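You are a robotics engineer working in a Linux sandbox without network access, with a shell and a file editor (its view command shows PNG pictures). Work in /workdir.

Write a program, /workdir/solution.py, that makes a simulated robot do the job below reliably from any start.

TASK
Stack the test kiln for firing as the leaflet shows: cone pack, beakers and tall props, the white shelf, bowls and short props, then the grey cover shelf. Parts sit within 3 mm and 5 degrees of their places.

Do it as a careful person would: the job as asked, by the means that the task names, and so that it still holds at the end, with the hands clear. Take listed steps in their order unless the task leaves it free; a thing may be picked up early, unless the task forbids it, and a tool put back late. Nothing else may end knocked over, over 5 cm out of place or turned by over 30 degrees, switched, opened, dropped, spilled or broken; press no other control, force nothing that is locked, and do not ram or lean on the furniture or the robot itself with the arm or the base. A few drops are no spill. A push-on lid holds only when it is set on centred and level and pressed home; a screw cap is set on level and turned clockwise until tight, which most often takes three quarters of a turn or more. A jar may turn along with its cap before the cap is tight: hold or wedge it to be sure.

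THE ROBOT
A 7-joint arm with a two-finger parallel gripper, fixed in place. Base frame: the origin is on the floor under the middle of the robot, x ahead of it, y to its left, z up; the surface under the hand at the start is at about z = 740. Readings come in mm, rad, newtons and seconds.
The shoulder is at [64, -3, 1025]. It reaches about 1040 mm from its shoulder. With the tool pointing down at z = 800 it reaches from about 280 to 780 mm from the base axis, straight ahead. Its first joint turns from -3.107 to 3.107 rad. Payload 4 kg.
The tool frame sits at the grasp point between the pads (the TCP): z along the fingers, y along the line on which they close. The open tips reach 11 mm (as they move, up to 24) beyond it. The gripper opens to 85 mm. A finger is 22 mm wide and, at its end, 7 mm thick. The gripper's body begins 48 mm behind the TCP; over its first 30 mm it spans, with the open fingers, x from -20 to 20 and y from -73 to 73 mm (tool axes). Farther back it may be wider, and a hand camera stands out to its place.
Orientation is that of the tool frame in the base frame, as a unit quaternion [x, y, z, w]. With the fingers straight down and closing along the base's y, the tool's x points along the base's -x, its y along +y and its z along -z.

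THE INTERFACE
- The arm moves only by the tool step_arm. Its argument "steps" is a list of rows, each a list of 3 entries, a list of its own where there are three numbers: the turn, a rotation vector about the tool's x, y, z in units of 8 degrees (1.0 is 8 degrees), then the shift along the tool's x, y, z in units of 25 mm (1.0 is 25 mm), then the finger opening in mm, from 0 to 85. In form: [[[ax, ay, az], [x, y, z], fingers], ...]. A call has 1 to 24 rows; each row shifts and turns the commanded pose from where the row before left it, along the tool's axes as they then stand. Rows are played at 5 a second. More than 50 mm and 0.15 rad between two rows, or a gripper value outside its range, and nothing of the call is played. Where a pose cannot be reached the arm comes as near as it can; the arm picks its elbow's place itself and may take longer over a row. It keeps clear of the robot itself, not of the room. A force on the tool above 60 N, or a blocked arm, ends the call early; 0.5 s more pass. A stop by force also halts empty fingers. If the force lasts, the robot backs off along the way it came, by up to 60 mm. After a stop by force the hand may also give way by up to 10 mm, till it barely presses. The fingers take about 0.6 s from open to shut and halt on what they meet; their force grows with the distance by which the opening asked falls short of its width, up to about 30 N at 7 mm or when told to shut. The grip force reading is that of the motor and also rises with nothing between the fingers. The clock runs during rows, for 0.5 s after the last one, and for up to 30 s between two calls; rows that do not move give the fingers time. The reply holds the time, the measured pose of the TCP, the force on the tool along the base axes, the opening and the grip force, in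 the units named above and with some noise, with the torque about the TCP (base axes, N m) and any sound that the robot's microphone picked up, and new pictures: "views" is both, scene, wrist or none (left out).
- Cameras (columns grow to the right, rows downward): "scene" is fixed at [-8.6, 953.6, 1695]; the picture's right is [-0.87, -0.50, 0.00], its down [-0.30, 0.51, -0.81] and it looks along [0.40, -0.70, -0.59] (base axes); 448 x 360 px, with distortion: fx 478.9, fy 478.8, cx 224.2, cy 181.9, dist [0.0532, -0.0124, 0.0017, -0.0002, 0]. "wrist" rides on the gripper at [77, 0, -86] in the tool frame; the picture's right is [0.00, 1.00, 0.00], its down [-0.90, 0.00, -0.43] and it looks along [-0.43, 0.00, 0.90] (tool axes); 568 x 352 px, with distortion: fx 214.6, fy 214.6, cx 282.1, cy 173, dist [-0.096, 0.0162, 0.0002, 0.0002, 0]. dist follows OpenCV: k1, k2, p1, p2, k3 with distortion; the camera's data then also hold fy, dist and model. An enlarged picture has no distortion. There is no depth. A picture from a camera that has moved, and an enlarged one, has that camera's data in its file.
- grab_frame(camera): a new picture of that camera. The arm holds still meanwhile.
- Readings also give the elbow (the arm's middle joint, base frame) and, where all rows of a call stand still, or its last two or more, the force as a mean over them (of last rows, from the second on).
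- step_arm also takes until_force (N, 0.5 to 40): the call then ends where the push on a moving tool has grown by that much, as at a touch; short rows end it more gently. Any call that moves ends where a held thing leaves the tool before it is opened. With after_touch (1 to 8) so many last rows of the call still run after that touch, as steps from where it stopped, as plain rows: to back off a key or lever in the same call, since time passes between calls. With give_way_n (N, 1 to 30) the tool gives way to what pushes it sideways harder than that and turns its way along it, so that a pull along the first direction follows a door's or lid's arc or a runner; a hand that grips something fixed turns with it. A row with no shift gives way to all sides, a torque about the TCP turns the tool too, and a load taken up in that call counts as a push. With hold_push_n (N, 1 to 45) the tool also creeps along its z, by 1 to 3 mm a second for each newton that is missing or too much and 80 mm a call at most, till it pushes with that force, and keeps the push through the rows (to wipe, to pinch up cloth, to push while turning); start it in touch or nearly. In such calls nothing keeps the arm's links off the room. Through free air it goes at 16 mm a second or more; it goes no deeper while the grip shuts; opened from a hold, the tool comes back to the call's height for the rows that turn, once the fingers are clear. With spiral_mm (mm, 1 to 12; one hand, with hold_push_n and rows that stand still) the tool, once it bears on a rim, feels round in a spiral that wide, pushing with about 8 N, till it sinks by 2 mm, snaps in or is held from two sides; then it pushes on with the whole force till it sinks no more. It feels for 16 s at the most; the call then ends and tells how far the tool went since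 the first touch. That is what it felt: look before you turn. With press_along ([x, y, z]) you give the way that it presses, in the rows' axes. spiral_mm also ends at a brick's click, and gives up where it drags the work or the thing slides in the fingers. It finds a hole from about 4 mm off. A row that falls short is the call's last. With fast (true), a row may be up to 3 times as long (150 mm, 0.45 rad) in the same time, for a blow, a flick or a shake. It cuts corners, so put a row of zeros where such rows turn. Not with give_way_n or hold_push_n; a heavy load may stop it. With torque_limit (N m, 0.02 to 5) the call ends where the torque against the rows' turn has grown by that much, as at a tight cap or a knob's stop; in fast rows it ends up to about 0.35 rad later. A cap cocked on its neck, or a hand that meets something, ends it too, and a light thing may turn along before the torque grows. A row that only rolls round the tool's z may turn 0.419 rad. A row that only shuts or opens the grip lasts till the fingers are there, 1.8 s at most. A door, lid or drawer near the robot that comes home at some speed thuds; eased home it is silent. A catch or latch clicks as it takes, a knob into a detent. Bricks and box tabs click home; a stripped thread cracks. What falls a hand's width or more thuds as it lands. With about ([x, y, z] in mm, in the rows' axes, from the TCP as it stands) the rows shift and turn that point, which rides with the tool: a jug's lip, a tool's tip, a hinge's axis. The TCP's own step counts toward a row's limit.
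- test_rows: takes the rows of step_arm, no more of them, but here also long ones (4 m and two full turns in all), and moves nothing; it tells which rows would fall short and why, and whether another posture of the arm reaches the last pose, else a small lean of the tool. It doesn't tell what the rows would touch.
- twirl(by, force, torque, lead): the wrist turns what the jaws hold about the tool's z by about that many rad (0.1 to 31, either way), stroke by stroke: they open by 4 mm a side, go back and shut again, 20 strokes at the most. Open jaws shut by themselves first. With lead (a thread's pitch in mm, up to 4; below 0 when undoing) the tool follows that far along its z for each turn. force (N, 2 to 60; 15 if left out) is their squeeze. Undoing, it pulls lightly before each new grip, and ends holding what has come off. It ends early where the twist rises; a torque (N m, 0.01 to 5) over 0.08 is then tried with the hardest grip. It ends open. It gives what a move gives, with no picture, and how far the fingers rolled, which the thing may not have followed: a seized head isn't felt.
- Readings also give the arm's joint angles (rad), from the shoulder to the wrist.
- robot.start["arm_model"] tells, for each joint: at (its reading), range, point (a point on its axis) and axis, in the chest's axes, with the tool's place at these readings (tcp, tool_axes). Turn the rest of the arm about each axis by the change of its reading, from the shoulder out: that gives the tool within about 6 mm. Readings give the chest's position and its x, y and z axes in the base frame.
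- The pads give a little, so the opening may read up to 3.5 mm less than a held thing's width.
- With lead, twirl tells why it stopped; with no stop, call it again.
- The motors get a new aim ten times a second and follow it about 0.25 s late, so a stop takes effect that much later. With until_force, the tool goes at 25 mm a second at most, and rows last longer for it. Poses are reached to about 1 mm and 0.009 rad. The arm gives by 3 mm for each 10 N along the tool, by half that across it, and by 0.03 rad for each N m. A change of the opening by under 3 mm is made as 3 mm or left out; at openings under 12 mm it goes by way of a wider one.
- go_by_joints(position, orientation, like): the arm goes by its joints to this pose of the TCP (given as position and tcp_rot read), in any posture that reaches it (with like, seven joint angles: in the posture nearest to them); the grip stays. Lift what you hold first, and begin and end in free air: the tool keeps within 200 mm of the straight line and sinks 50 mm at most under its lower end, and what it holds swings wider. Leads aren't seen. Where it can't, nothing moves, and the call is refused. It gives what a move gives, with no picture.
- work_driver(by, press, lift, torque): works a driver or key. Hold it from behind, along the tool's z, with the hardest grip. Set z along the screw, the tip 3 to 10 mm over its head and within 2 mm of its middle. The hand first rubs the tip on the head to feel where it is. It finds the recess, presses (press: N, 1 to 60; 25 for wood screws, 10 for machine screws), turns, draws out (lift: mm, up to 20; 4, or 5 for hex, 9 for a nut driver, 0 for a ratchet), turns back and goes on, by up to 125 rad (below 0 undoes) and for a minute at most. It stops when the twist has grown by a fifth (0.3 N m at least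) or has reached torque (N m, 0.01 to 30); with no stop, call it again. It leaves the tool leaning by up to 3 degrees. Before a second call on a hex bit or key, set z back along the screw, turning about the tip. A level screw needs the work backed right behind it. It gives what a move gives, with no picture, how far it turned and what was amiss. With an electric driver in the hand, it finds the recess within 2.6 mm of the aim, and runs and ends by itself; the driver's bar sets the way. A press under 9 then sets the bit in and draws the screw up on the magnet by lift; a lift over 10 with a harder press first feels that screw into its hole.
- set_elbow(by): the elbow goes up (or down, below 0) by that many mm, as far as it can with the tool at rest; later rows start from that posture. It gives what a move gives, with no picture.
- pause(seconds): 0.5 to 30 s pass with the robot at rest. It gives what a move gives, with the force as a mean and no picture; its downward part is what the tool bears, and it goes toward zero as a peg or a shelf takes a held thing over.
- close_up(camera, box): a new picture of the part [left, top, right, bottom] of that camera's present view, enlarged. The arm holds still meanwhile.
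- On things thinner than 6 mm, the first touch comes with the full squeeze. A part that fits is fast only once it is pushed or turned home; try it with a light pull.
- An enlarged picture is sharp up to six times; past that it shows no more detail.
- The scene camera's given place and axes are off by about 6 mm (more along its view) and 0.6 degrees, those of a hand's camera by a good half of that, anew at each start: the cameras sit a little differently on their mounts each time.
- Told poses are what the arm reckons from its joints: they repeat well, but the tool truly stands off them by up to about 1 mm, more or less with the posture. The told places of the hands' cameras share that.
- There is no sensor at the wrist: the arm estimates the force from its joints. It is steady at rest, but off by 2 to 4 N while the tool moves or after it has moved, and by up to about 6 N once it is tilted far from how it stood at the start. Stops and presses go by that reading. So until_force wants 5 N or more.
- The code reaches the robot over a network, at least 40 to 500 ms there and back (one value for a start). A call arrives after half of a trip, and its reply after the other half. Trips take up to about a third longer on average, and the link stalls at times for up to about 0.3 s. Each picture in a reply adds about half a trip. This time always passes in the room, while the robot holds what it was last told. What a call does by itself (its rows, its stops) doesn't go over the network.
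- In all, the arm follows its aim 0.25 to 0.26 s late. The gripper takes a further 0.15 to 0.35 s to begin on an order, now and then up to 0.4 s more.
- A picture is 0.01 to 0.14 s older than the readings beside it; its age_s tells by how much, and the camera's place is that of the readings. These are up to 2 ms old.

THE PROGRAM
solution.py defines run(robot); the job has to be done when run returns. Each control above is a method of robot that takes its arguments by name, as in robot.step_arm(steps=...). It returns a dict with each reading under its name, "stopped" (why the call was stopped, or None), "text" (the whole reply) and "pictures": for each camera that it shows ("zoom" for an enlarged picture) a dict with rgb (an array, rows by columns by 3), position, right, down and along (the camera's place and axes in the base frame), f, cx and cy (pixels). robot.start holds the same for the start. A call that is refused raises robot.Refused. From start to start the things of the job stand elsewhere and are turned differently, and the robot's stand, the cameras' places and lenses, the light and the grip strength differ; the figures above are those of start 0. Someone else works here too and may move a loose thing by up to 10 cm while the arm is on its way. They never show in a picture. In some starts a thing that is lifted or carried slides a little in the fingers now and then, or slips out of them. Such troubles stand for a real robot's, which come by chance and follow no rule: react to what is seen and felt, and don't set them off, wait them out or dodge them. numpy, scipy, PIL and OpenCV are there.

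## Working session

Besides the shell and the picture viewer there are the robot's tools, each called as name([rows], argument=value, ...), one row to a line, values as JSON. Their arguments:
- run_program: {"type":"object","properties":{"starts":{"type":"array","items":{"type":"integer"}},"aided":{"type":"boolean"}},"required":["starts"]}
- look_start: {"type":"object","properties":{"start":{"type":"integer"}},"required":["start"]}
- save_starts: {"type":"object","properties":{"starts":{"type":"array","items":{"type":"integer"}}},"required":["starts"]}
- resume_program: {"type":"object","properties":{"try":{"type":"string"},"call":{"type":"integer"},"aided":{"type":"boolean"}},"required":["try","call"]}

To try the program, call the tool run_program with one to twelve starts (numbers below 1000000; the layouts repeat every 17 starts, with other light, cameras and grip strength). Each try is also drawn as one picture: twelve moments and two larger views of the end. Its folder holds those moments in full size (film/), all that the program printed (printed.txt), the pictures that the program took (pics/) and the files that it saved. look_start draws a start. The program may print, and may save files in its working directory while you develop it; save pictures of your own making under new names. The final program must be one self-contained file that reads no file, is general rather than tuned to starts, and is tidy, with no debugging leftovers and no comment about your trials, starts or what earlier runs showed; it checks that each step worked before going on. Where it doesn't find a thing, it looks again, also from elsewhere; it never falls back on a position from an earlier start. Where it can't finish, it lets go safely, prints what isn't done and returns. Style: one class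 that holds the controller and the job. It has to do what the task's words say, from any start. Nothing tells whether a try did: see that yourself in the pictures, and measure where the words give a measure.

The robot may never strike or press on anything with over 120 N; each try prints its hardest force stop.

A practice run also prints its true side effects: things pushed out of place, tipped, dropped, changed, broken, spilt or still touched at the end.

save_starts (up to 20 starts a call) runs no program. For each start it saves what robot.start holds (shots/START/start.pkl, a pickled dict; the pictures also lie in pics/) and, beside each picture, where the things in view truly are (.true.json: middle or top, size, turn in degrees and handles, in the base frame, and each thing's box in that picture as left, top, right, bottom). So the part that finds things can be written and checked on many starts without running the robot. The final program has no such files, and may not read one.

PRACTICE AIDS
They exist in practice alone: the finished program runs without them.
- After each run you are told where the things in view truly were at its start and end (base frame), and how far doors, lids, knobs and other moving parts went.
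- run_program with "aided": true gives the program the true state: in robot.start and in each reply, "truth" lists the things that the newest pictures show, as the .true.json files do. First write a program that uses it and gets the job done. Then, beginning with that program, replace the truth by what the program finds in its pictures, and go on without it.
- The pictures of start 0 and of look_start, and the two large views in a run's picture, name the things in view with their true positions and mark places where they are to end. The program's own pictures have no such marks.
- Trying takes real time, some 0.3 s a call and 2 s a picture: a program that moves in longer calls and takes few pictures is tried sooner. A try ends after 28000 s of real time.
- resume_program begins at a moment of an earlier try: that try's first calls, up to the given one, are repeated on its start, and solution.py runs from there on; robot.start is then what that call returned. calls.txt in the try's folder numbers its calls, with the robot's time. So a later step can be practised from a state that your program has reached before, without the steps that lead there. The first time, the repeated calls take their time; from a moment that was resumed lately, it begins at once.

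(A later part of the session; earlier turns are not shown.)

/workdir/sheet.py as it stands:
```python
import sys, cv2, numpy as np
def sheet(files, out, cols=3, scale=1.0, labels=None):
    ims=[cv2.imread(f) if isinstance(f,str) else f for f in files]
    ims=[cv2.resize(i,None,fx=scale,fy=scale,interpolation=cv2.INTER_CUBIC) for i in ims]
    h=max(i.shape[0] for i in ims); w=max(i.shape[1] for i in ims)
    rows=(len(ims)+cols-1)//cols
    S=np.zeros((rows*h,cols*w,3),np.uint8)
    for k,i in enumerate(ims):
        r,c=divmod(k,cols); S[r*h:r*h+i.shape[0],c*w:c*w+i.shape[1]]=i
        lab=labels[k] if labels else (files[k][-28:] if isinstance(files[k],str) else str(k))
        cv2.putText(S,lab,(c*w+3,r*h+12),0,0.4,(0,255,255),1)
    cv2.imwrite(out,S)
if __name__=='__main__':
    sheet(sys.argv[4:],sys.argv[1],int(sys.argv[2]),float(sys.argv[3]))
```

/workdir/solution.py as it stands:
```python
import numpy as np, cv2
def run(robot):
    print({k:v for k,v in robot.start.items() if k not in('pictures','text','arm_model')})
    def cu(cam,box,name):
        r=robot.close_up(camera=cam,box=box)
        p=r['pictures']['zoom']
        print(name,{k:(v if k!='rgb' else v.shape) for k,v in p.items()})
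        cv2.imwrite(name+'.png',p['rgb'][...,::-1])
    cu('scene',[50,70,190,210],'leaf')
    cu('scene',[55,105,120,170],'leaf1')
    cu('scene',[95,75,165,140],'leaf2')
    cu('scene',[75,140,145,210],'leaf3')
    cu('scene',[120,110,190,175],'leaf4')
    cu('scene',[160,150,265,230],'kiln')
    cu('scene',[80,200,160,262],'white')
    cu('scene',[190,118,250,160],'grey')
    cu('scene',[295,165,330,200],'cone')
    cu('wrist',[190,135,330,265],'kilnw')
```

View /workdir/v/a.png

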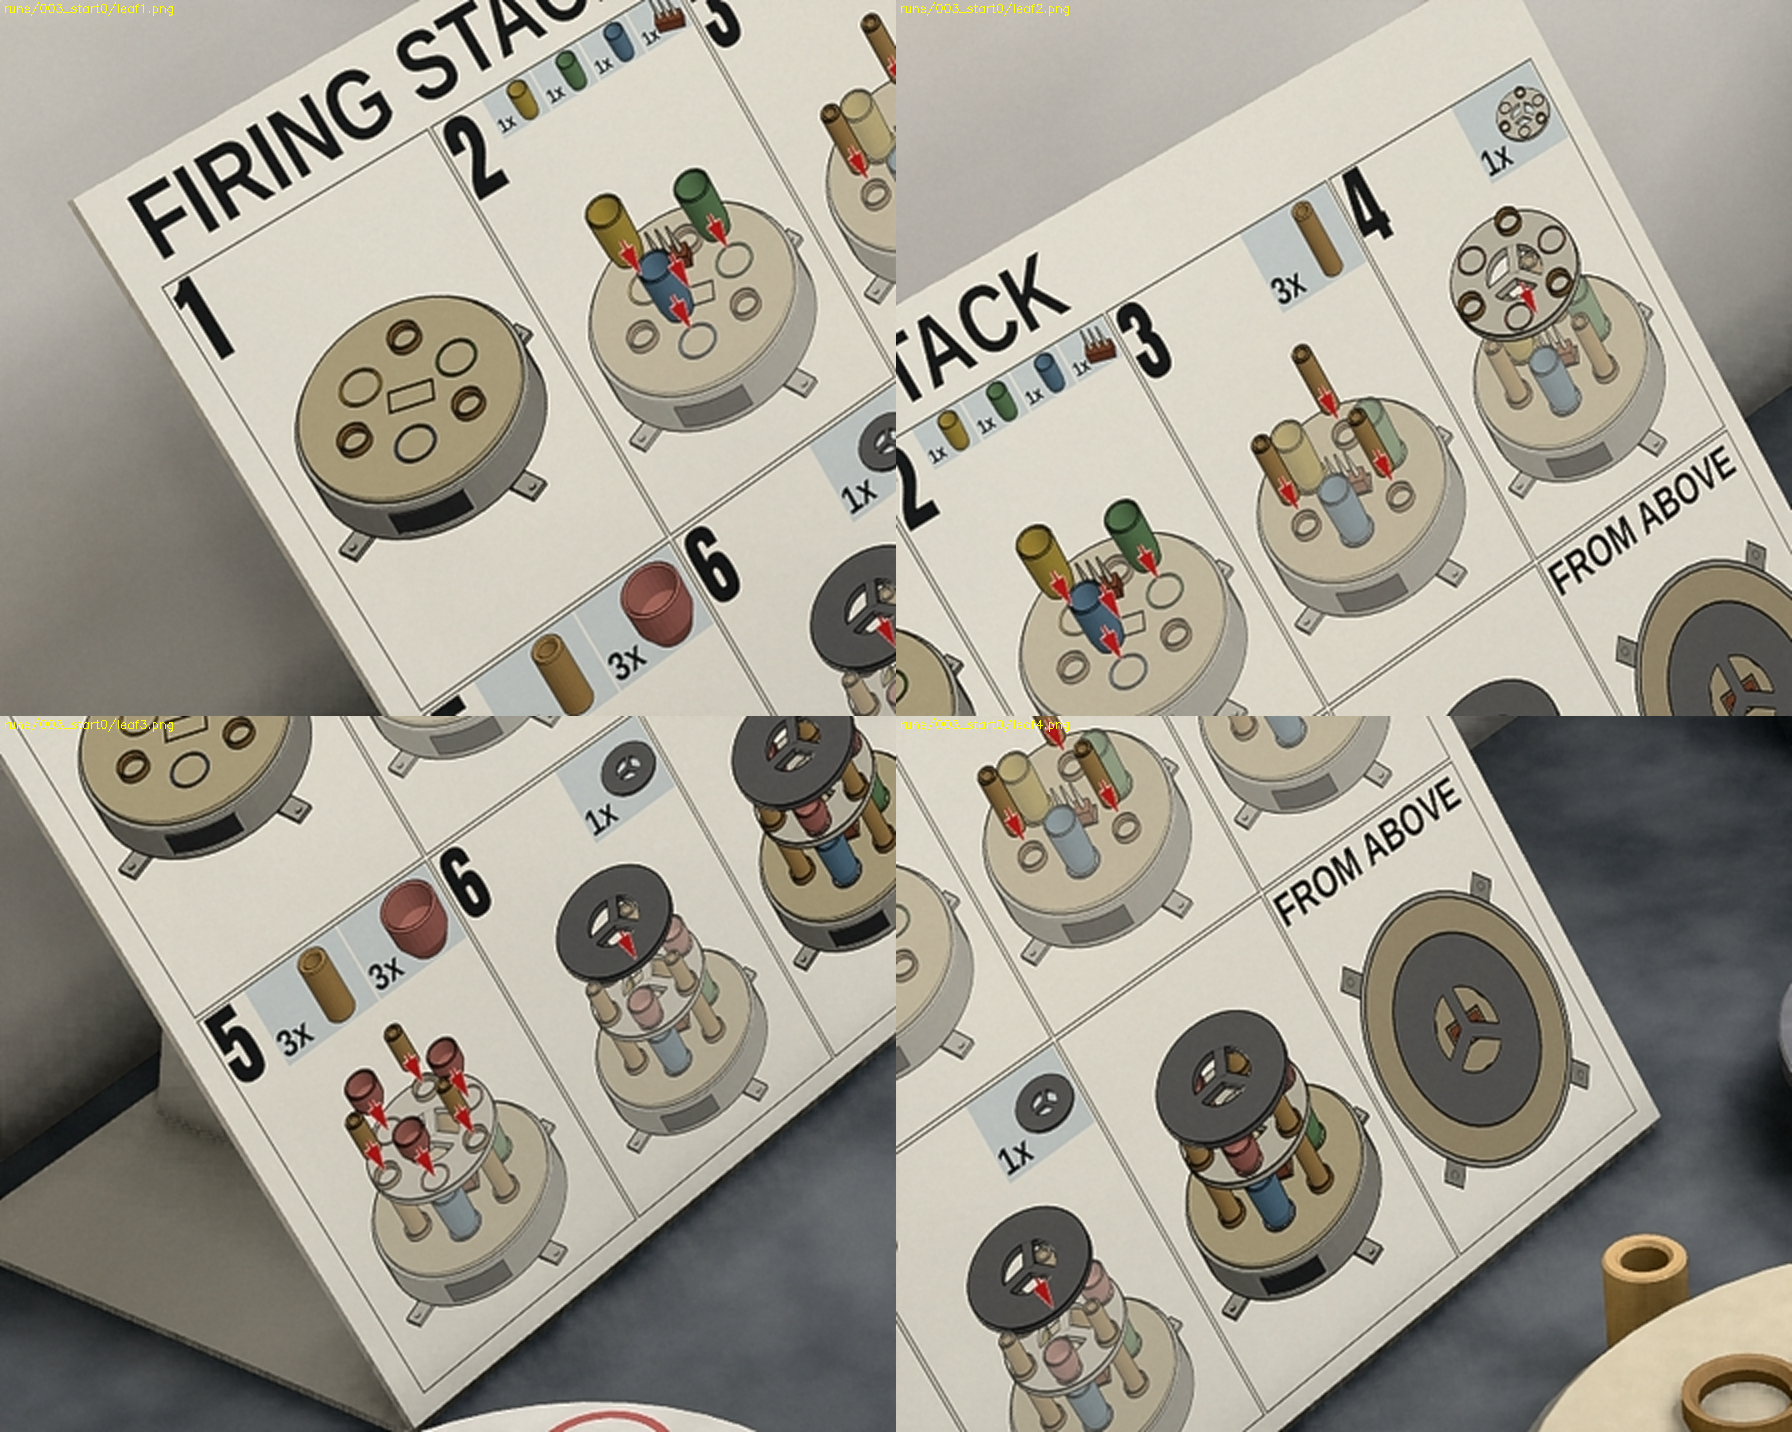

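View /workdir/v/b.png

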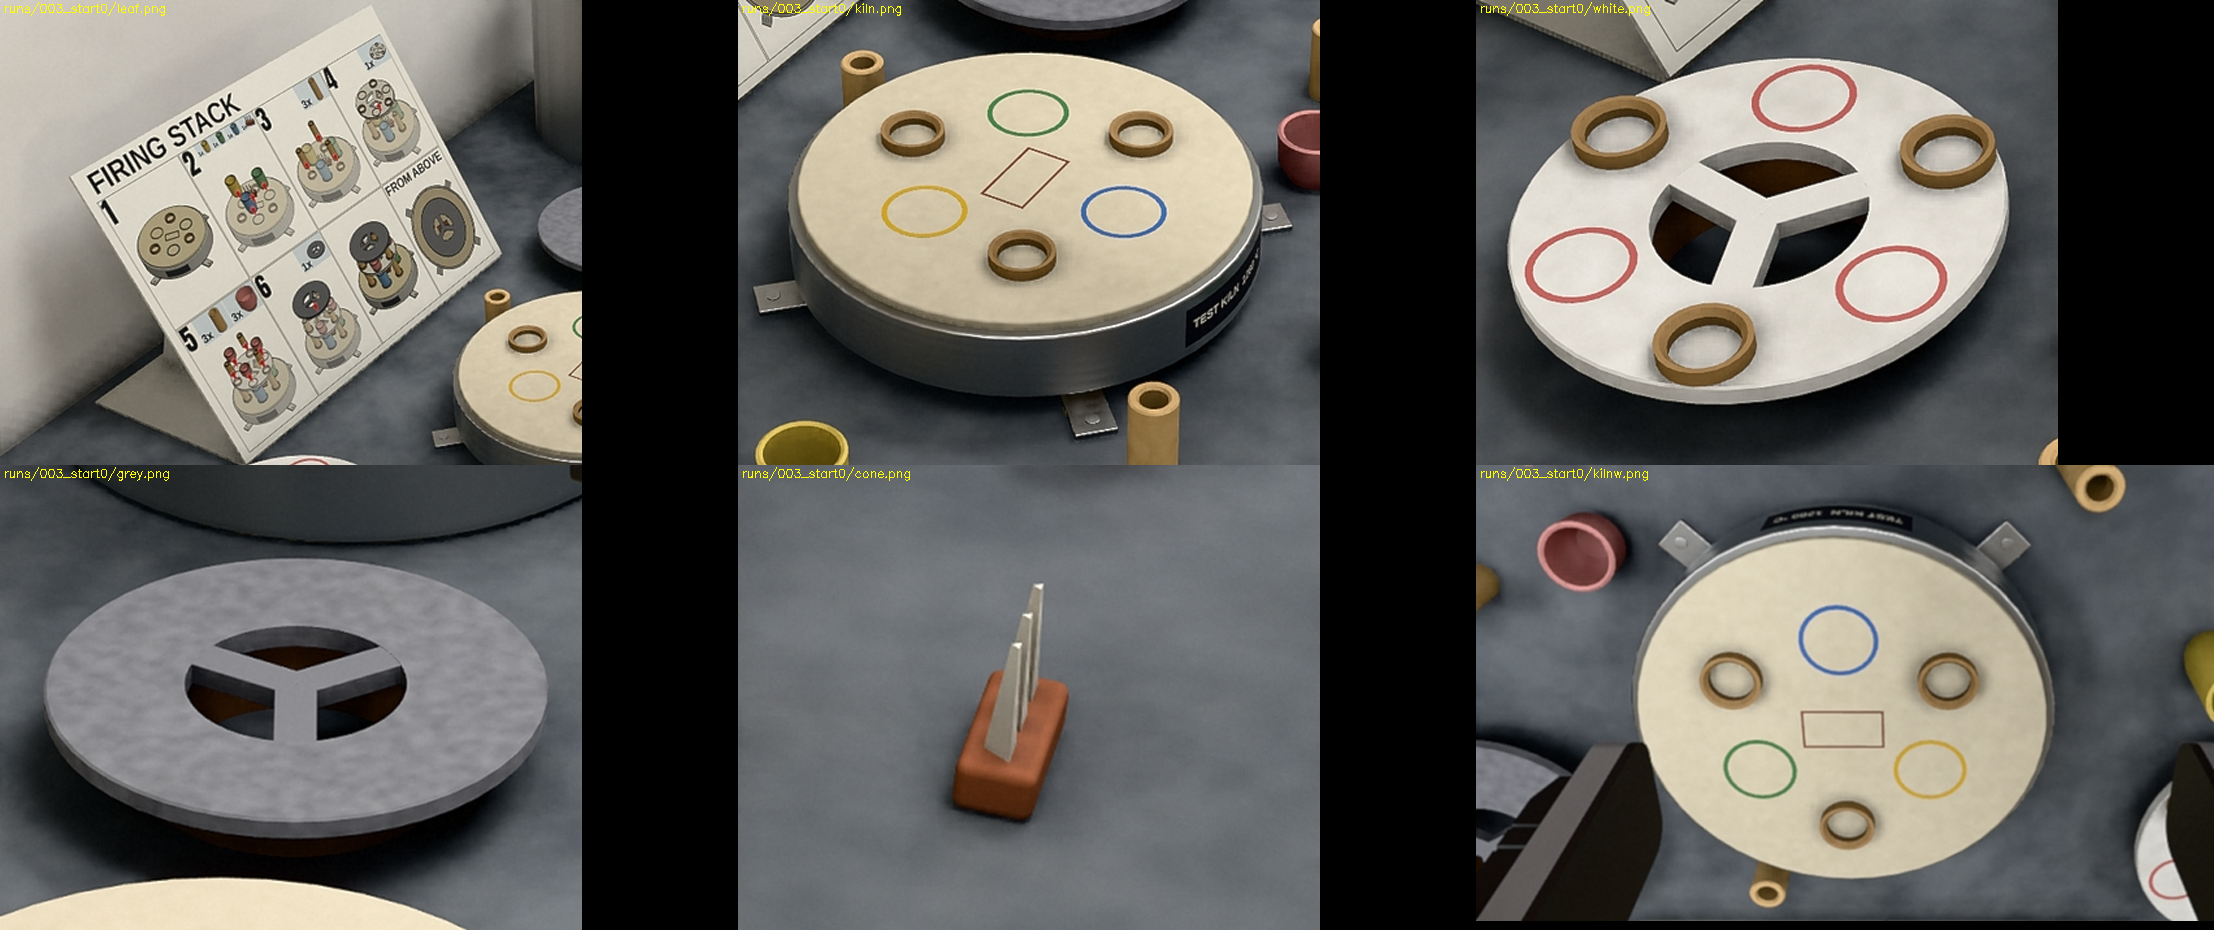

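View /workdir/runs/003_start0/film.png

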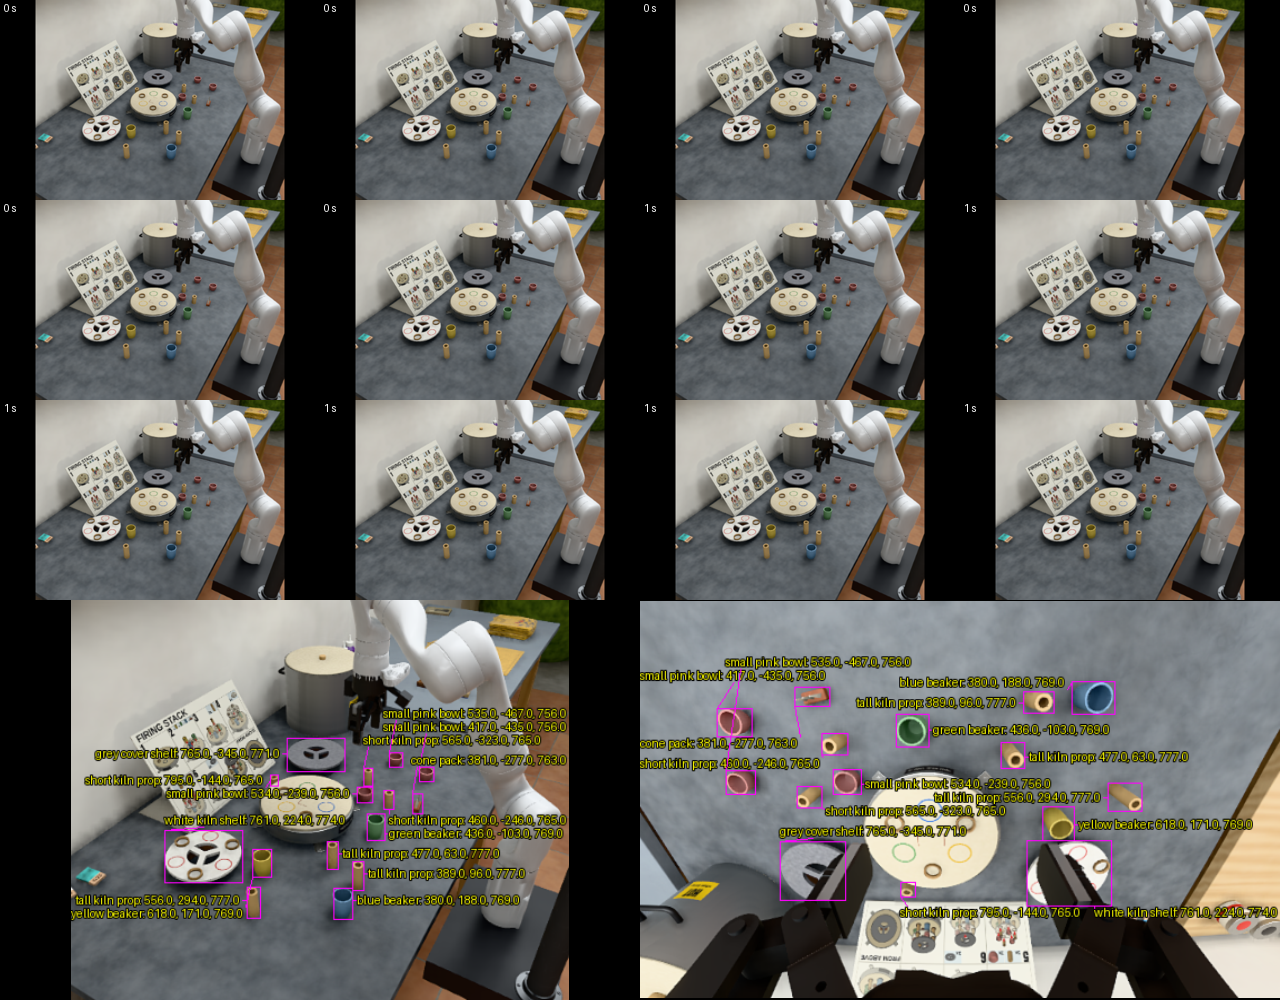

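```bash
cd /workdir; mkdir -p dev; cat > dev/base.py <<'E'
import numpy as np, cv2, pickle
from scipy.spatial.transform import Rotation as Rot
def tool_rot(yaw, lean=0.0):
    """camera side points along yaw; fingers lean toward that side"""
    c,s=np.cos(yaw),np.sin(yaw)
    h=np.array([c,s,0.]); up=np.array([0,0,1.])
    z=np.sin(lean)*h-np.cos(lean)*up
    x=np.cos(lean)*h+np.sin(lean)*up
    return np.column_stack([x,np.cross(z,x),z])
class B:
    def __init__(s,robot):
        s.robot=robot; s.take(robot.start); s.grip=85; s.log=[]
    def take(s,r):
        s.r=r; s.p=np.array(r['position'],float); s.R=Rot.from_quat(r['tcp_rot']).as_matrix(); return r
    def rows(s,way,step=45,turn=0.14):
        rows=[]; p,R=s.p,s.R
        for (q,Q) in way:
            q=np.array(q,float); rv=Rot.from_matrix(R.T@Q).as_rotvec()
            n=max(1,int(np.ceil(max(np.linalg.norm(q-p)/step,np.linalg.norm(rv)/turn))))
            for k in range(n):
                Rk=R@Rot.from_rotvec(rv*k/n).as_matrix()
                rows.append([(np.degrees(rv/n)/8).tolist(),(Rk.T@(q-p)/n/25).tolist(),s.grip])
            p,R=q,Q
        return rows
    def go(s,*way,step=45,**kw):
        rows=s.rows(way,step)
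        for i in range(0,len(rows),24):
            r=s.take(s.robot.step_arm(steps=rows[i:i+24],**kw))
            if r['stopped']: print('STOP',r['stopped']); break
        q,Q=way[-1]
        print('go',np.round(q),'err',np.round(s.p-q,1),np.round(Rot.from_matrix(Q.T@s.R).as_rotvec(),3),'J',r['joint angles'],'t',r['time_s'],'F',r['wrist_force'])
        return r
    def fingers(s,w,n=1):
        s.grip=w
        r=s.take(s.robot.step_arm(steps=[[[0,0,0],[0,0,0],w]]*n)); print('fingers',w,r['width'],r['gripper_force'],r['wrist_force'],r['stopped']); return r
    def pic(s,name,cam='wrist',box=None):
        r=s.robot.grab_frame(camera=cam) if box is None else s.robot.close_up(camera=cam,box=[float(b) for b in box])
        p=r['pictures'][cam if box is None else 'zoom']
        if 'position' in r: s.take(r)
        p=dict(p); p['name']=name; p['tcp']=s.p; p['R']=s.R; p['truth']=r.get('truth'); p['box']=box; p['width']=s.r.get('width')
        s.log.append(p); cv2.imwrite(name+'.png',p['rgb'][...,::-1]); pickle.dump(s.log,open('log.pkl','wb'))
        return p
    def proj(s,P,cam='wrist'):
        c=s.robot.start['pictures'][cam]
        A=np.array([c['right'],c['down'],c['along']]); o=np.array(c['position'])
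        if cam=='wrist':
            R0=Rot.from_quat(s.robot.start['tcp_rot']).as_matrix(); p0=np.array(s.robot.start['position'])
            A=A@R0@s.R.T; o=s.p+s.R@R0.T@(o-p0)
        X=(np.atleast_2d(P)-o)@A.T
        return cv2.projectPoints(X,np.zeros(3),np.zeros(3),np.array([[c['f'],0,c['cx']],[0,c['fy'],c['cy']],[0,0,1]]),np.array(c['dist']))[0][:,0]
    def zoom(s,name,P,rad,cam='wrist'):
        pts=np.array(P)+rad*np.vstack([np.eye(3),-np.eye(3)])
        uv=s.proj(pts,cam); H,W=s.robot.start['pictures'][cam]['rgb'].shape[:2]
        lo=np.maximum(uv.min(0),0); hi=np.minimum(uv.max(0),[W,H])
        return s.pic(name,cam,[lo[0],lo[1],hi[0],hi[1]])
    def campose(s,C,yaw,lean):
        R=tool_rot(yaw,lean); return np.array(C)-R@np.array([77,0,-86.]),R
E
cat > dev/e1.py <<'E'
def run(robot):
    b=B(robot); d=np.radians
    K=np.array([650,-85,795.])
    b.go(((450,-30,1100),tool_rot(d(180))))
    print(b.r['text'])
    b.go(((480,-30,1100),tool_rot(d(90))),((500,-60,1100),tool_rot(0)))
    b.pic('s0'); b.pic('sc0','scene')
    b.go(b.campose((600,-85,1300),0,d(25))); b.pic('s1')
    b.go(b.campose((650,-85,1050),0,d(25))); b.pic('k1f'); b.zoom('k1',K,130)
    for i,(yaw,lean) in enumerate([(0,0),(70,0),(-70,0),(130,10),(-130,10)]):
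        R=tool_rot(d(yaw),d(lean)); al=R@np.array([-.43,0,.9]); C=K-al*260
        if yaw==-130: b.go(((520,-85,1050),tool_rot(0)))
        if yaw==-70: b.go(((520,-85,1050),tool_rot(0)))
        b.go(b.campose(C,d(yaw),d(lean))); b.zoom(f'k{i+2}',K,130)
    b.go(((520,-85,1050),tool_rot(0)))
    b.go(b.campose((755,224,960),d(0),d(25))); b.pic('w1f'); b.zoom('w1',(761,224,779),100); b.zoom('w2',(761,224,779),45)
    b.go(((520,-85,1050),tool_rot(0)))
    b.go(b.campose((755,-345,960),d(0),d(25))); b.pic('g1f'); b.zoom('g1',(765,-345,779),100); b.zoom('g2',(765,-345,779),45)
    b.go(b.campose((400,-277,960),d(-20),d(15))); b.zoom('c1',(381,-277,760),35)
    b.go(b.campose((500,-277,900),d(0),d(-10))); b.zoom('c2',(381,-277,760),35)
    b.go(((520,-85,1050),tool_rot(0)))
    b.go(b.campose((780,-85,1080),d(0),d(75))); b.pic('l1f')
    b.pic('l2',box=[150,60,290,170]);b.pic('l3',box=[280,60,420,170]);b.pic('l4',box=[150,160,290,260]);b.pic('l5',box=[280,160,420,260])
E
cat dev/base.py dev/e1.py > solution.py
```

```text
(no output)
```

run_program(starts=[0], aided=true)

```text
start 0: the program ran to its end; ended at 45 s after 42 calls; force stops 0; side effects: none; picture: runs/004_start0/film.png
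truly, at the start (base frame, mm): tall kiln prop middle [477.0, 63.0, 777.0], turned -116.0 degrees; tall kiln prop middle [389.0, 96.0, 777.0], turned 32.0 degrees; tall kiln prop middle [556.0, 294.0, 777.0], turned 29.0 degrees; short kiln prop middle [460.0, -246.0, 765.0], turned 52.0 degrees; short kiln prop middle [565.0, -323.0, 765.0], turned 157.0 degrees; short kiln prop middle [795.0, -144.0, 765.0], turned -11.0 degrees; white kiln shelf middle [761.0, 224.0, 774.0], turned -95.0 degrees; grey cover shelf middle [765.0, -345.0, 771.0], turned -90.0 degrees; blue beaker middle [380.0, 188.0, 769.0], turned -5.0 degrees; small pink bowl middle [534.0, -239.0, 756.0], turned 86.0 degrees; green beaker middle [436.0, -103.0, 769.0], turned 58.0 degrees; small pink bowl middle [417.0, -435.0, 756.0], turned 83.0 degrees; yellow beaker middle [618.0, 171.0, 769.0], turned 167.0 degrees; small pink bowl middle [535.0, -467.0, 756.0], turned -162.0 degrees; cone pack middle [381.0, -277.0, 763.0], turned 100.0 degrees
truly, at the end (base frame, mm): tall kiln prop middle [477.0, 63.0, 777.0], turned -116.0 degrees; tall kiln prop middle [389.0, 96.0, 777.0], turned 32.0 degrees; tall kiln prop middle [556.0, 294.0, 777.0], turned 29.0 degrees; short kiln prop middle [460.0, -246.0, 765.0], turned 52.0 degrees; short kiln prop middle [565.0, -323.0, 765.0], turned 157.0 degrees; short kiln prop middle [795.0, -144.0, 765.0], turned -11.0 degrees; white kiln shelf middle [761.0, 224.0, 774.0], turned -95.0 degrees; grey cover shelf middle [765.0, -345.0, 771.0], turned -90.0 degrees; blue beaker middle [380.0, 188.0, 769.0], turned -5.0 degrees; small pink bowl middle [534.0, -239.0, 756.0], turned 86.0 degrees; green beaker middle [436.0, -103.0, 769.0], turned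 58.0 degrees; small pink bowl middle [417.0, -435.0, 756.0], turned 83.0 degrees; yellow beaker middle [618.0, 171.0, 769.0], turned 167.0 degrees; small pink bowl middle [535.0, -467.0, 756.0], turned -162.0 degrees; cone pack middle [381.0, -277.0, 763.0], turned 100.0 degrees; leaflet middle [974.0, -60.0, 873.0], turned -90.0 degrees
061] t 3.4 F [-0.5, 0.3, 1.8]
go [ 567.  -85. 1190.] err [-98.5  54.2 -90.3] [ 0.463 -0.251 -2.109] J [0.716, 0.941, 2.08, 1.452, -0.922, 2.049, -3.065] t 4.3 F [-1.3, 0.9, 0.7]
go [617. -85. 940.] err [-148.9   52.6  158.8] [ 0.463 -0.251 -2.109] J [0.714, 0.941, 2.08, 1.457, -0.92, 2.046, -3.06] t 5.2 F [-1.2, 1.6, 1.5]
go [685. -85. 943.] err [-216.6   51.8  154. ] [-2.00e-03 -0.00e+00 -2.14e+00] J [0.71, 0.944, 2.079, 1.457, -0.923, 2.046, -3.067] t 6.1 F [-2.3, 0.1, 1.1]
go [662. -52. 943.] err [-192.6   18.7  151.1] [-0.013  0.004 -0.909] J [0.703, 0.956, 2.091, 1.47, -0.941, 2.051, -3.061] t 6.9 F [-1.7, -0.3, 1.0]
go [ 520  -85 1050] err [-50.8  50.2  43.7] [-0.015  0.007 -2.124] J [0.707, 0.96, 2.096, 1.475, -0.939, 2.046, -3.063] t 7.8 F [-0.4, 0.7, 0.9]
go [ 662. -118.  943.] err [-0.6  0.2 -1.2] [-0.005 -0.004  0.001] J [0.195, 0.963, 1.061, 0.977, -0.796, 1.564, -0.607] t 12.5 F [-0.6, 0.0, 0.4]
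go [644. -78. 947.] err [ 0.8 -3.5 -0.2] [ 0.021 -0.011 -0.255] J [0.225, 1.227, 1.702, 0.874, -1.389, 2.049, -3.06] t 17.2 F [-0.7, -0.9, 1.3]
go [ 520  -85 1050] err [ 124.1    2.3 -103.4] [ 0.195  0.095 -2.504] J [0.227, 1.227, 1.7, 0.883, -1.388, 2.047, -3.065] t 18.0 F [-0.2, 0.3, 0.7]
go [644. -92. 947.] err [-0.8  0.8  0.5] [-0.003 -0.002 -0.   ] J [0.342, 1.061, 1.312, 0.948, -0.84, 1.698, -1.682] t 20.8 F [-1.3, 0.6, 0.7]
go [ 520  -85 1050] err [-1.   0.2 -1.2] [-0.006  0.006  0.006] J [0.394, 0.473, 0.932, 1.398, -0.375, 1.447, 0.522] t 24.8 F [-0.8, 0.3, -2.0]
go [722. 224. 850.] err [-0.2  2.5  1. ] [-0.001 -0.001 -0.004] J [0.792, 0.949, 0.787, 1.326, -0.726, 0.709, 0.096] t 27.4 F [-1.6, 0.1, 1.3]
go [ 520  -85 1050] err [-0.5 -1.9 -1.7] [ 0.004  0.004 -0.002] J [0.377, 0.478, 0.927, 1.391, -0.384, 1.456, 0.538] t 30.3 F [-0.3, -0.3, 0.6]
go [ 722. -345.  850.] err [-0.5 -1.5 -1.7] [ 0.004 -0.005  0.001] J [-0.33, 1.028, 0.613, 1.037, -0.951, 0.981, 1.068] t 32.9 F [0.3, 0.1, 0.7]
go [ 351. -259.  857.] err [1.5 1.3 0.1] [ 0.     0.005 -0.   ] J [-0.23, 0.421, 0.771, 2.238, -0.927, 0.55, 1.37] t 36.3 F [0.1, 1.8, 0.8]
go [ 409. -277.  829.] err [-0.7 -0.3  0. ] [-0.004 -0.008  0.   ] J [-0.105, 0.803, 0.826, 1.684, -0.497, 1.045, 1.084] t 37.9 F [0.4, 0.7, 3.2]
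go [ 520  -85 1050] err [-1.   0.2 -0.6] [0.004 0.004 0.004] J [0.396, 0.482, 0.951, 1.393, -0.394, 1.461, 0.539] t 40.7 F [0.2, -1.2, 0.3]
go [843. -85. 983.] err [0.6 0.1 0.4] [ 0.001 -0.005 -0.002] J [0.319, 0.949, 0.829, 1.712, -2.674, 0.878, 2.236] t 44.7 F [-3.1, 1.5, -0.9]
```

```bash
cd /workdir; R=runs/004_start0; head -c 2200 $R/printed.txt; python3 sheet.py v/a.png 3 1.0 $R/{k6,w1f,w1,w2,g1f,g1,g2,c1,c2}.png;  python3 sheet.py v/b.png 3 1.1 $R/{l1f,l2,l3,l4,l5,k4}.png
```

```text
go [ 450  -30 1100] err [ 0.2  0.3 -0.3] [-0.    -0.002 -0.   ] J [0.906, 0.564, 1.682, 1.508, -0.565, 1.682, -2.416] t 1.2 F [-1.3, -0.6, 2.3]
time_s: 1.2
position: [450.2, -29.7, 1099.7]
tcp_rot: [0.0, 1.0, 0.0, 0.001]
wrist_force: [-1.3, -0.6, 2.3]
wrist_torque: [0.03, -0.22, -0.04]
width: 85.1
gripper_force: 0.0
joint angles: [0.906, 0.564, 1.682, 1.508, -0.565, 1.682, -2.416]
elbow: [212.0, 174.0, 1377.0]
joints allow a turn about the tool's z of: [1.047, -6.109]
chest position: [-0.1, -0.1, 1025.0]
chest axes: [[1.0, 0.0, 0.0], [0.0, 1.0, 0.0], [0.0, 0.0, 1.0]]
go [ 500  -60 1100] err [-31.7  29.4  -0.8] [ 2.000e-03 -7.000e-03 -2.156e+00] J [0.716, 0.944, 2.079, 1.447, -0.918, 2.051, -3.061] t 3.4 F [-0.5, 0.3, 1.8]
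go [ 567.  -85. 1190.] err [-98.5  54.2 -90.3] [ 0.463 -0.251 -2.109] J [0.716, 0.941, 2.08, 1.452, -0.922, 2.049, -3.065] t 4.3 F [-1.3, 0.9, 0.7]
go [617. -85. 940.] err [-148.9   52.6  158.8] [ 0.463 -0.251 -2.109] J [0.714, 0.941, 2.08, 1.457, -0.92, 2.046, -3.06] t 5.2 F [-1.2, 1.6, 1.5]
go [685. -85. 943.] err [-216.6   51.8  154. ] [-2.00e-03 -0.00e+00 -2.14e+00] J [0.71, 0.944, 2.079, 1.457, -0.923, 2.046, -3.067] t 6.1 F [-2.3, 0.1, 1.1]
go [662. -52. 943.] err [-192.6   18.7  151.1] [-0.013  0.004 -0.909] J [0.703, 0.956, 2.091, 1.47, -0.941, 2.051, -3.061] t 6.9 F [-1.7, -0.3, 1.0]
go [ 520  -85 1050] err [-50.8  50.2  43.7] [-0.015  0.007 -2.124] J [0.707, 0.96, 2.096, 1.475, -0.939, 2.046, -3.063] t 7.8 F [-0.4, 0.7, 0.9]
go [ 662. -118.  943.] err [-0.6  0.2 -1.2] [-0.005 -0.004  0.001] J [0.195, 0.963, 1.061, 0.977, -0.796, 1.564, -0.607] t 12.5 F [-0.6, 0.0, 0.4]
go [644. -78. 947.] err [ 0.8 -3.5 -0.2] [ 0.021 -0.011 -0.255] J [0.225, 1.227, 1.702, 0.874, -1.389, 2.049, -3.06] t 17.2 F [-0.7, -0.9, 1.3]
go [ 520  -85 1050] err [ 124.1    2.3 -103.4] [ 0.195  0.095 -2.504] J [0.227, 1.227, 1.7, 0.883, -1.388, 2.047, -3.065] t 18.0 F [-0.2, 0.3, 0.7]
go [644. -92. 947.] err [-0.8  0.8  0.5] [-0.003 -0.002 -0.   ] J [0.342, 1.061, 1.312, 0.948, -0.84, 1.698, -1.682] t 20.8 F [-1.3, 0.6, 0.7]
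go [ 520  -85 1050] err [-1.   0.2 -1.2] [-0.006  0.006  0.006] J [0.394, 0.473, 0.932, 1.398, -0.375, 1.447, 0.522] t 24.8 F [-0.8, 0.3, -2.
```

View /workdir/v/a.png

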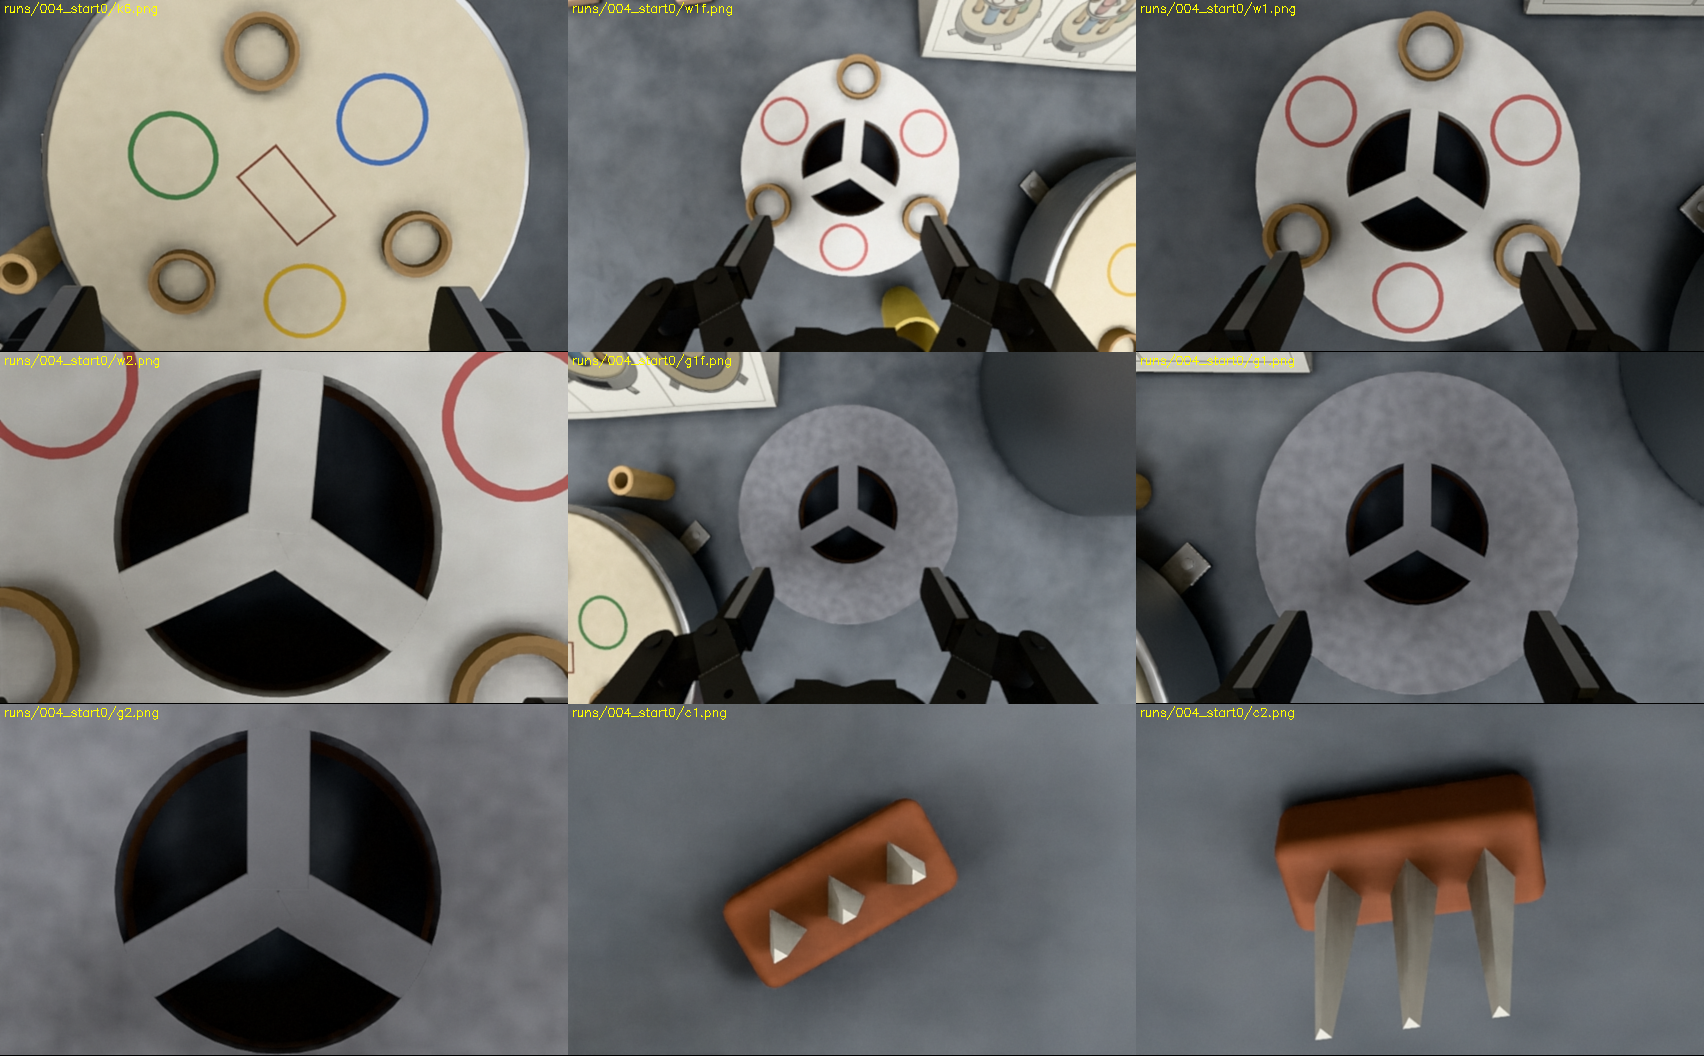

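View /workdir/v/b.png

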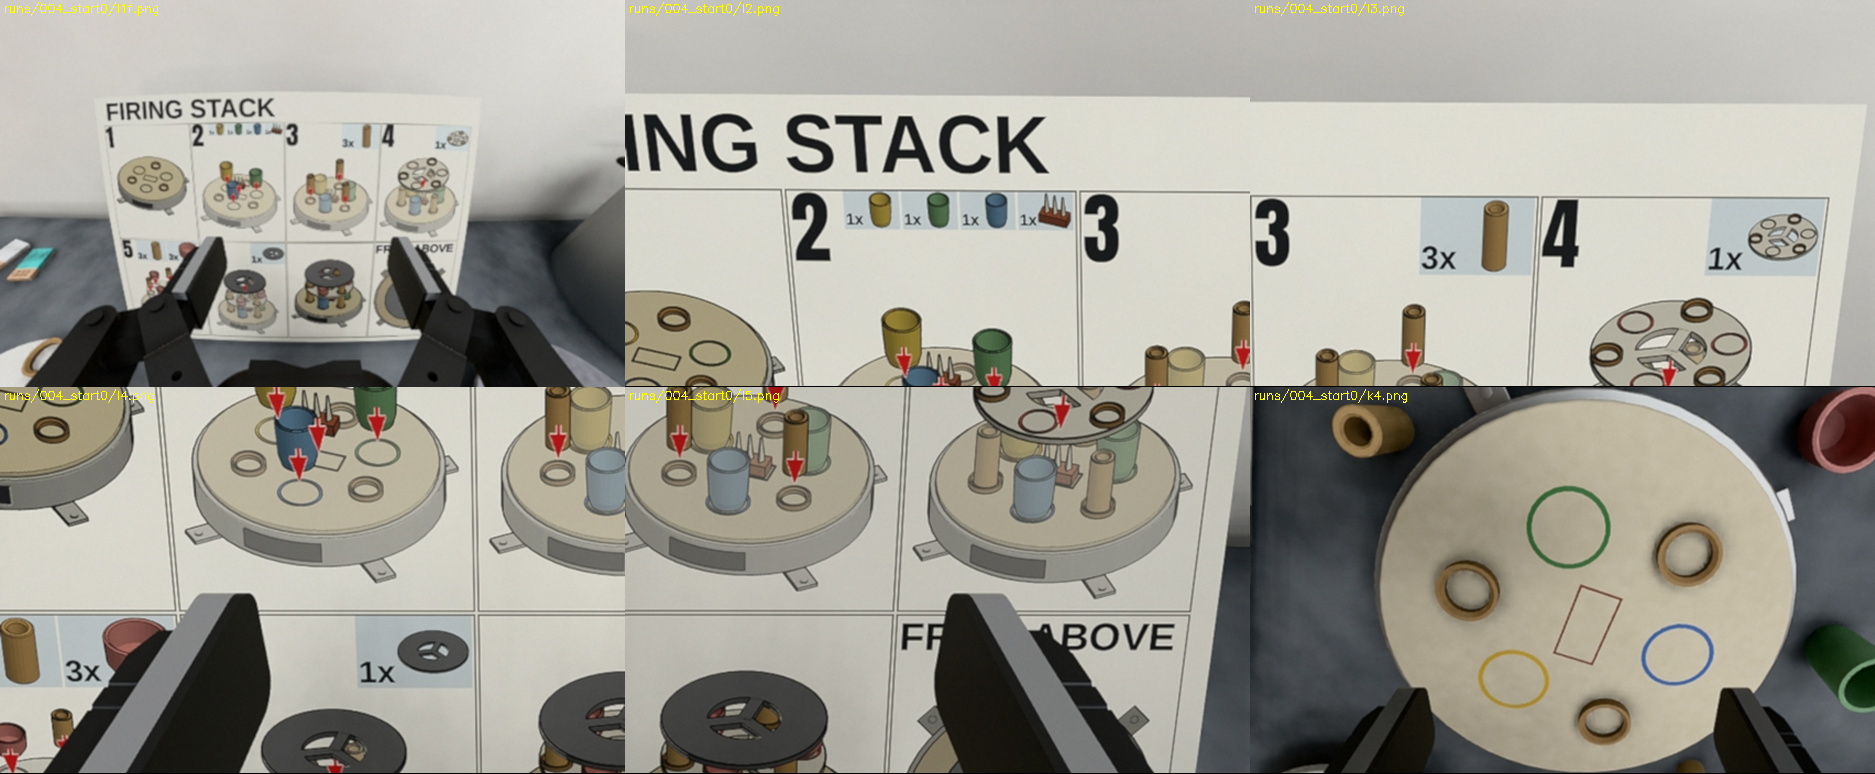

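```bash
cd /workdir; cat >> dev/base.py <<'E'
    def home(s,p=(480,0,1150)):
        s.go((s.p+[0,0,max(0,1130-s.p[2])],s.R))
        az=np.arctan2(p[1],p[0]-60)
        r=s.take(s.robot.go_by_joints(position=list(map(float,p)),orientation=Rot.from_matrix(tool_rot(az)).as_quat().tolist(),like=[az,0.3,0,1.3,0,1.5,0]))
        print(r['text']); s.yaw=az; s.lean=0
    def mv(s,p,yaw,lean,still=2,step=45,**kw):
        p=np.array(p,float); n=max(1,int(np.ceil(max(np.linalg.norm(p-s.p)/step,np.hypot(yaw-s.yaw,lean-s.lean)/0.13))))
        way=[(s.p+(p-s.p)*k/n,tool_rot(s.yaw+(yaw-s.yaw)*k/n,s.lean+(lean-s.lean)*k/n)) for k in range(1,n+1)]
        s.yaw,s.lean=yaw,lean
        return s.go(*(way+[way[-1]]*still),step=49,**kw)
    def aim(s,P,dist,yaw,lean):
        R=tool_rot(yaw,lean); al=R@np.array([-.43,0,.903]); C=np.array(P)-al*dist
        s.mv(C-R@np.array([77,0,-86.]),yaw,lean)
E
cat > dev/e2.py <<'E'
import time
def run(robot):
    b=B(robot); d=np.radians; t0=time.time()
    K=np.array([650,-85,795.])
    b.home(); b.pic('s0'); b.pic('sc0','scene')
    b.aim((600,-85,740),540,0,d(25)); b.pic('s1'); b.pic('s1z',box=[0,0,568,352]); b.pic('s1l',box=[0,30,284,230])
    for i,(yaw,lean,dist) in enumerate([(0,25,250),(0,-5,240),(80,0,220),(140,5,250),(0,40,200),(-80,0,220),(-150,5,250)]):
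        b.aim(K,dist,d(yaw),d(lean)); b.zoom(f'k{i}',K,105)
    b.mv((520,-85,1050),0,0)
    # profiles
    for n,P,rad in (('blue',(380,188,769),40),('tall',(556,294,777),45),('bowl',(417,-435,756),32),('cone',(381,-277,763),32)):
        az=np.arctan2(P[1],P[0]-60)
        b.mv((P[0],P[1],980),az,0)
        b.aim(P,200,az,d(25)); b.zoom(n+'0',P,rad)
        b.aim(P,230,az,d(-25)); b.zoom(n+'1',P,rad)
        b.mv(b.p+[0,0,100],az,0)
        if n in('blue','cone'):
            b.aim(P,230,az+d(90),d(-25)); b.zoom(n+'2',P,rad); b.mv(b.p+[0,0,100],az,0)
    b.mv((500,100,1000),d(-30+0),0)
    for w in (85,55,30,0):
        b.fingers(w); b.zoom(f'grip{w}',b.p+[0,0,40],90,'scene')
    b.fingers(85); b.zoom('wristA',b.p+[0,0,150],170,'scene')
    b.mv((500,100,1000),d(30),0); b.zoom('wristB',b.p+[0,0,150],170,'scene')
    b.mv((500,100,1000),d(120),0); b.zoom('wristC',b.p+[0,0,150],170,'scene')
    b.mv((520,-85,1050),0,0)
    p,R=b.campose((800,-85,1060),d(0),d(75)); b.mv(p,0,d(75)); b.pic('l1f')
    print('real',time.time()-t0)
E
cat dev/base.py dev/e2.py > solution.py
```

```text
(no output)
```

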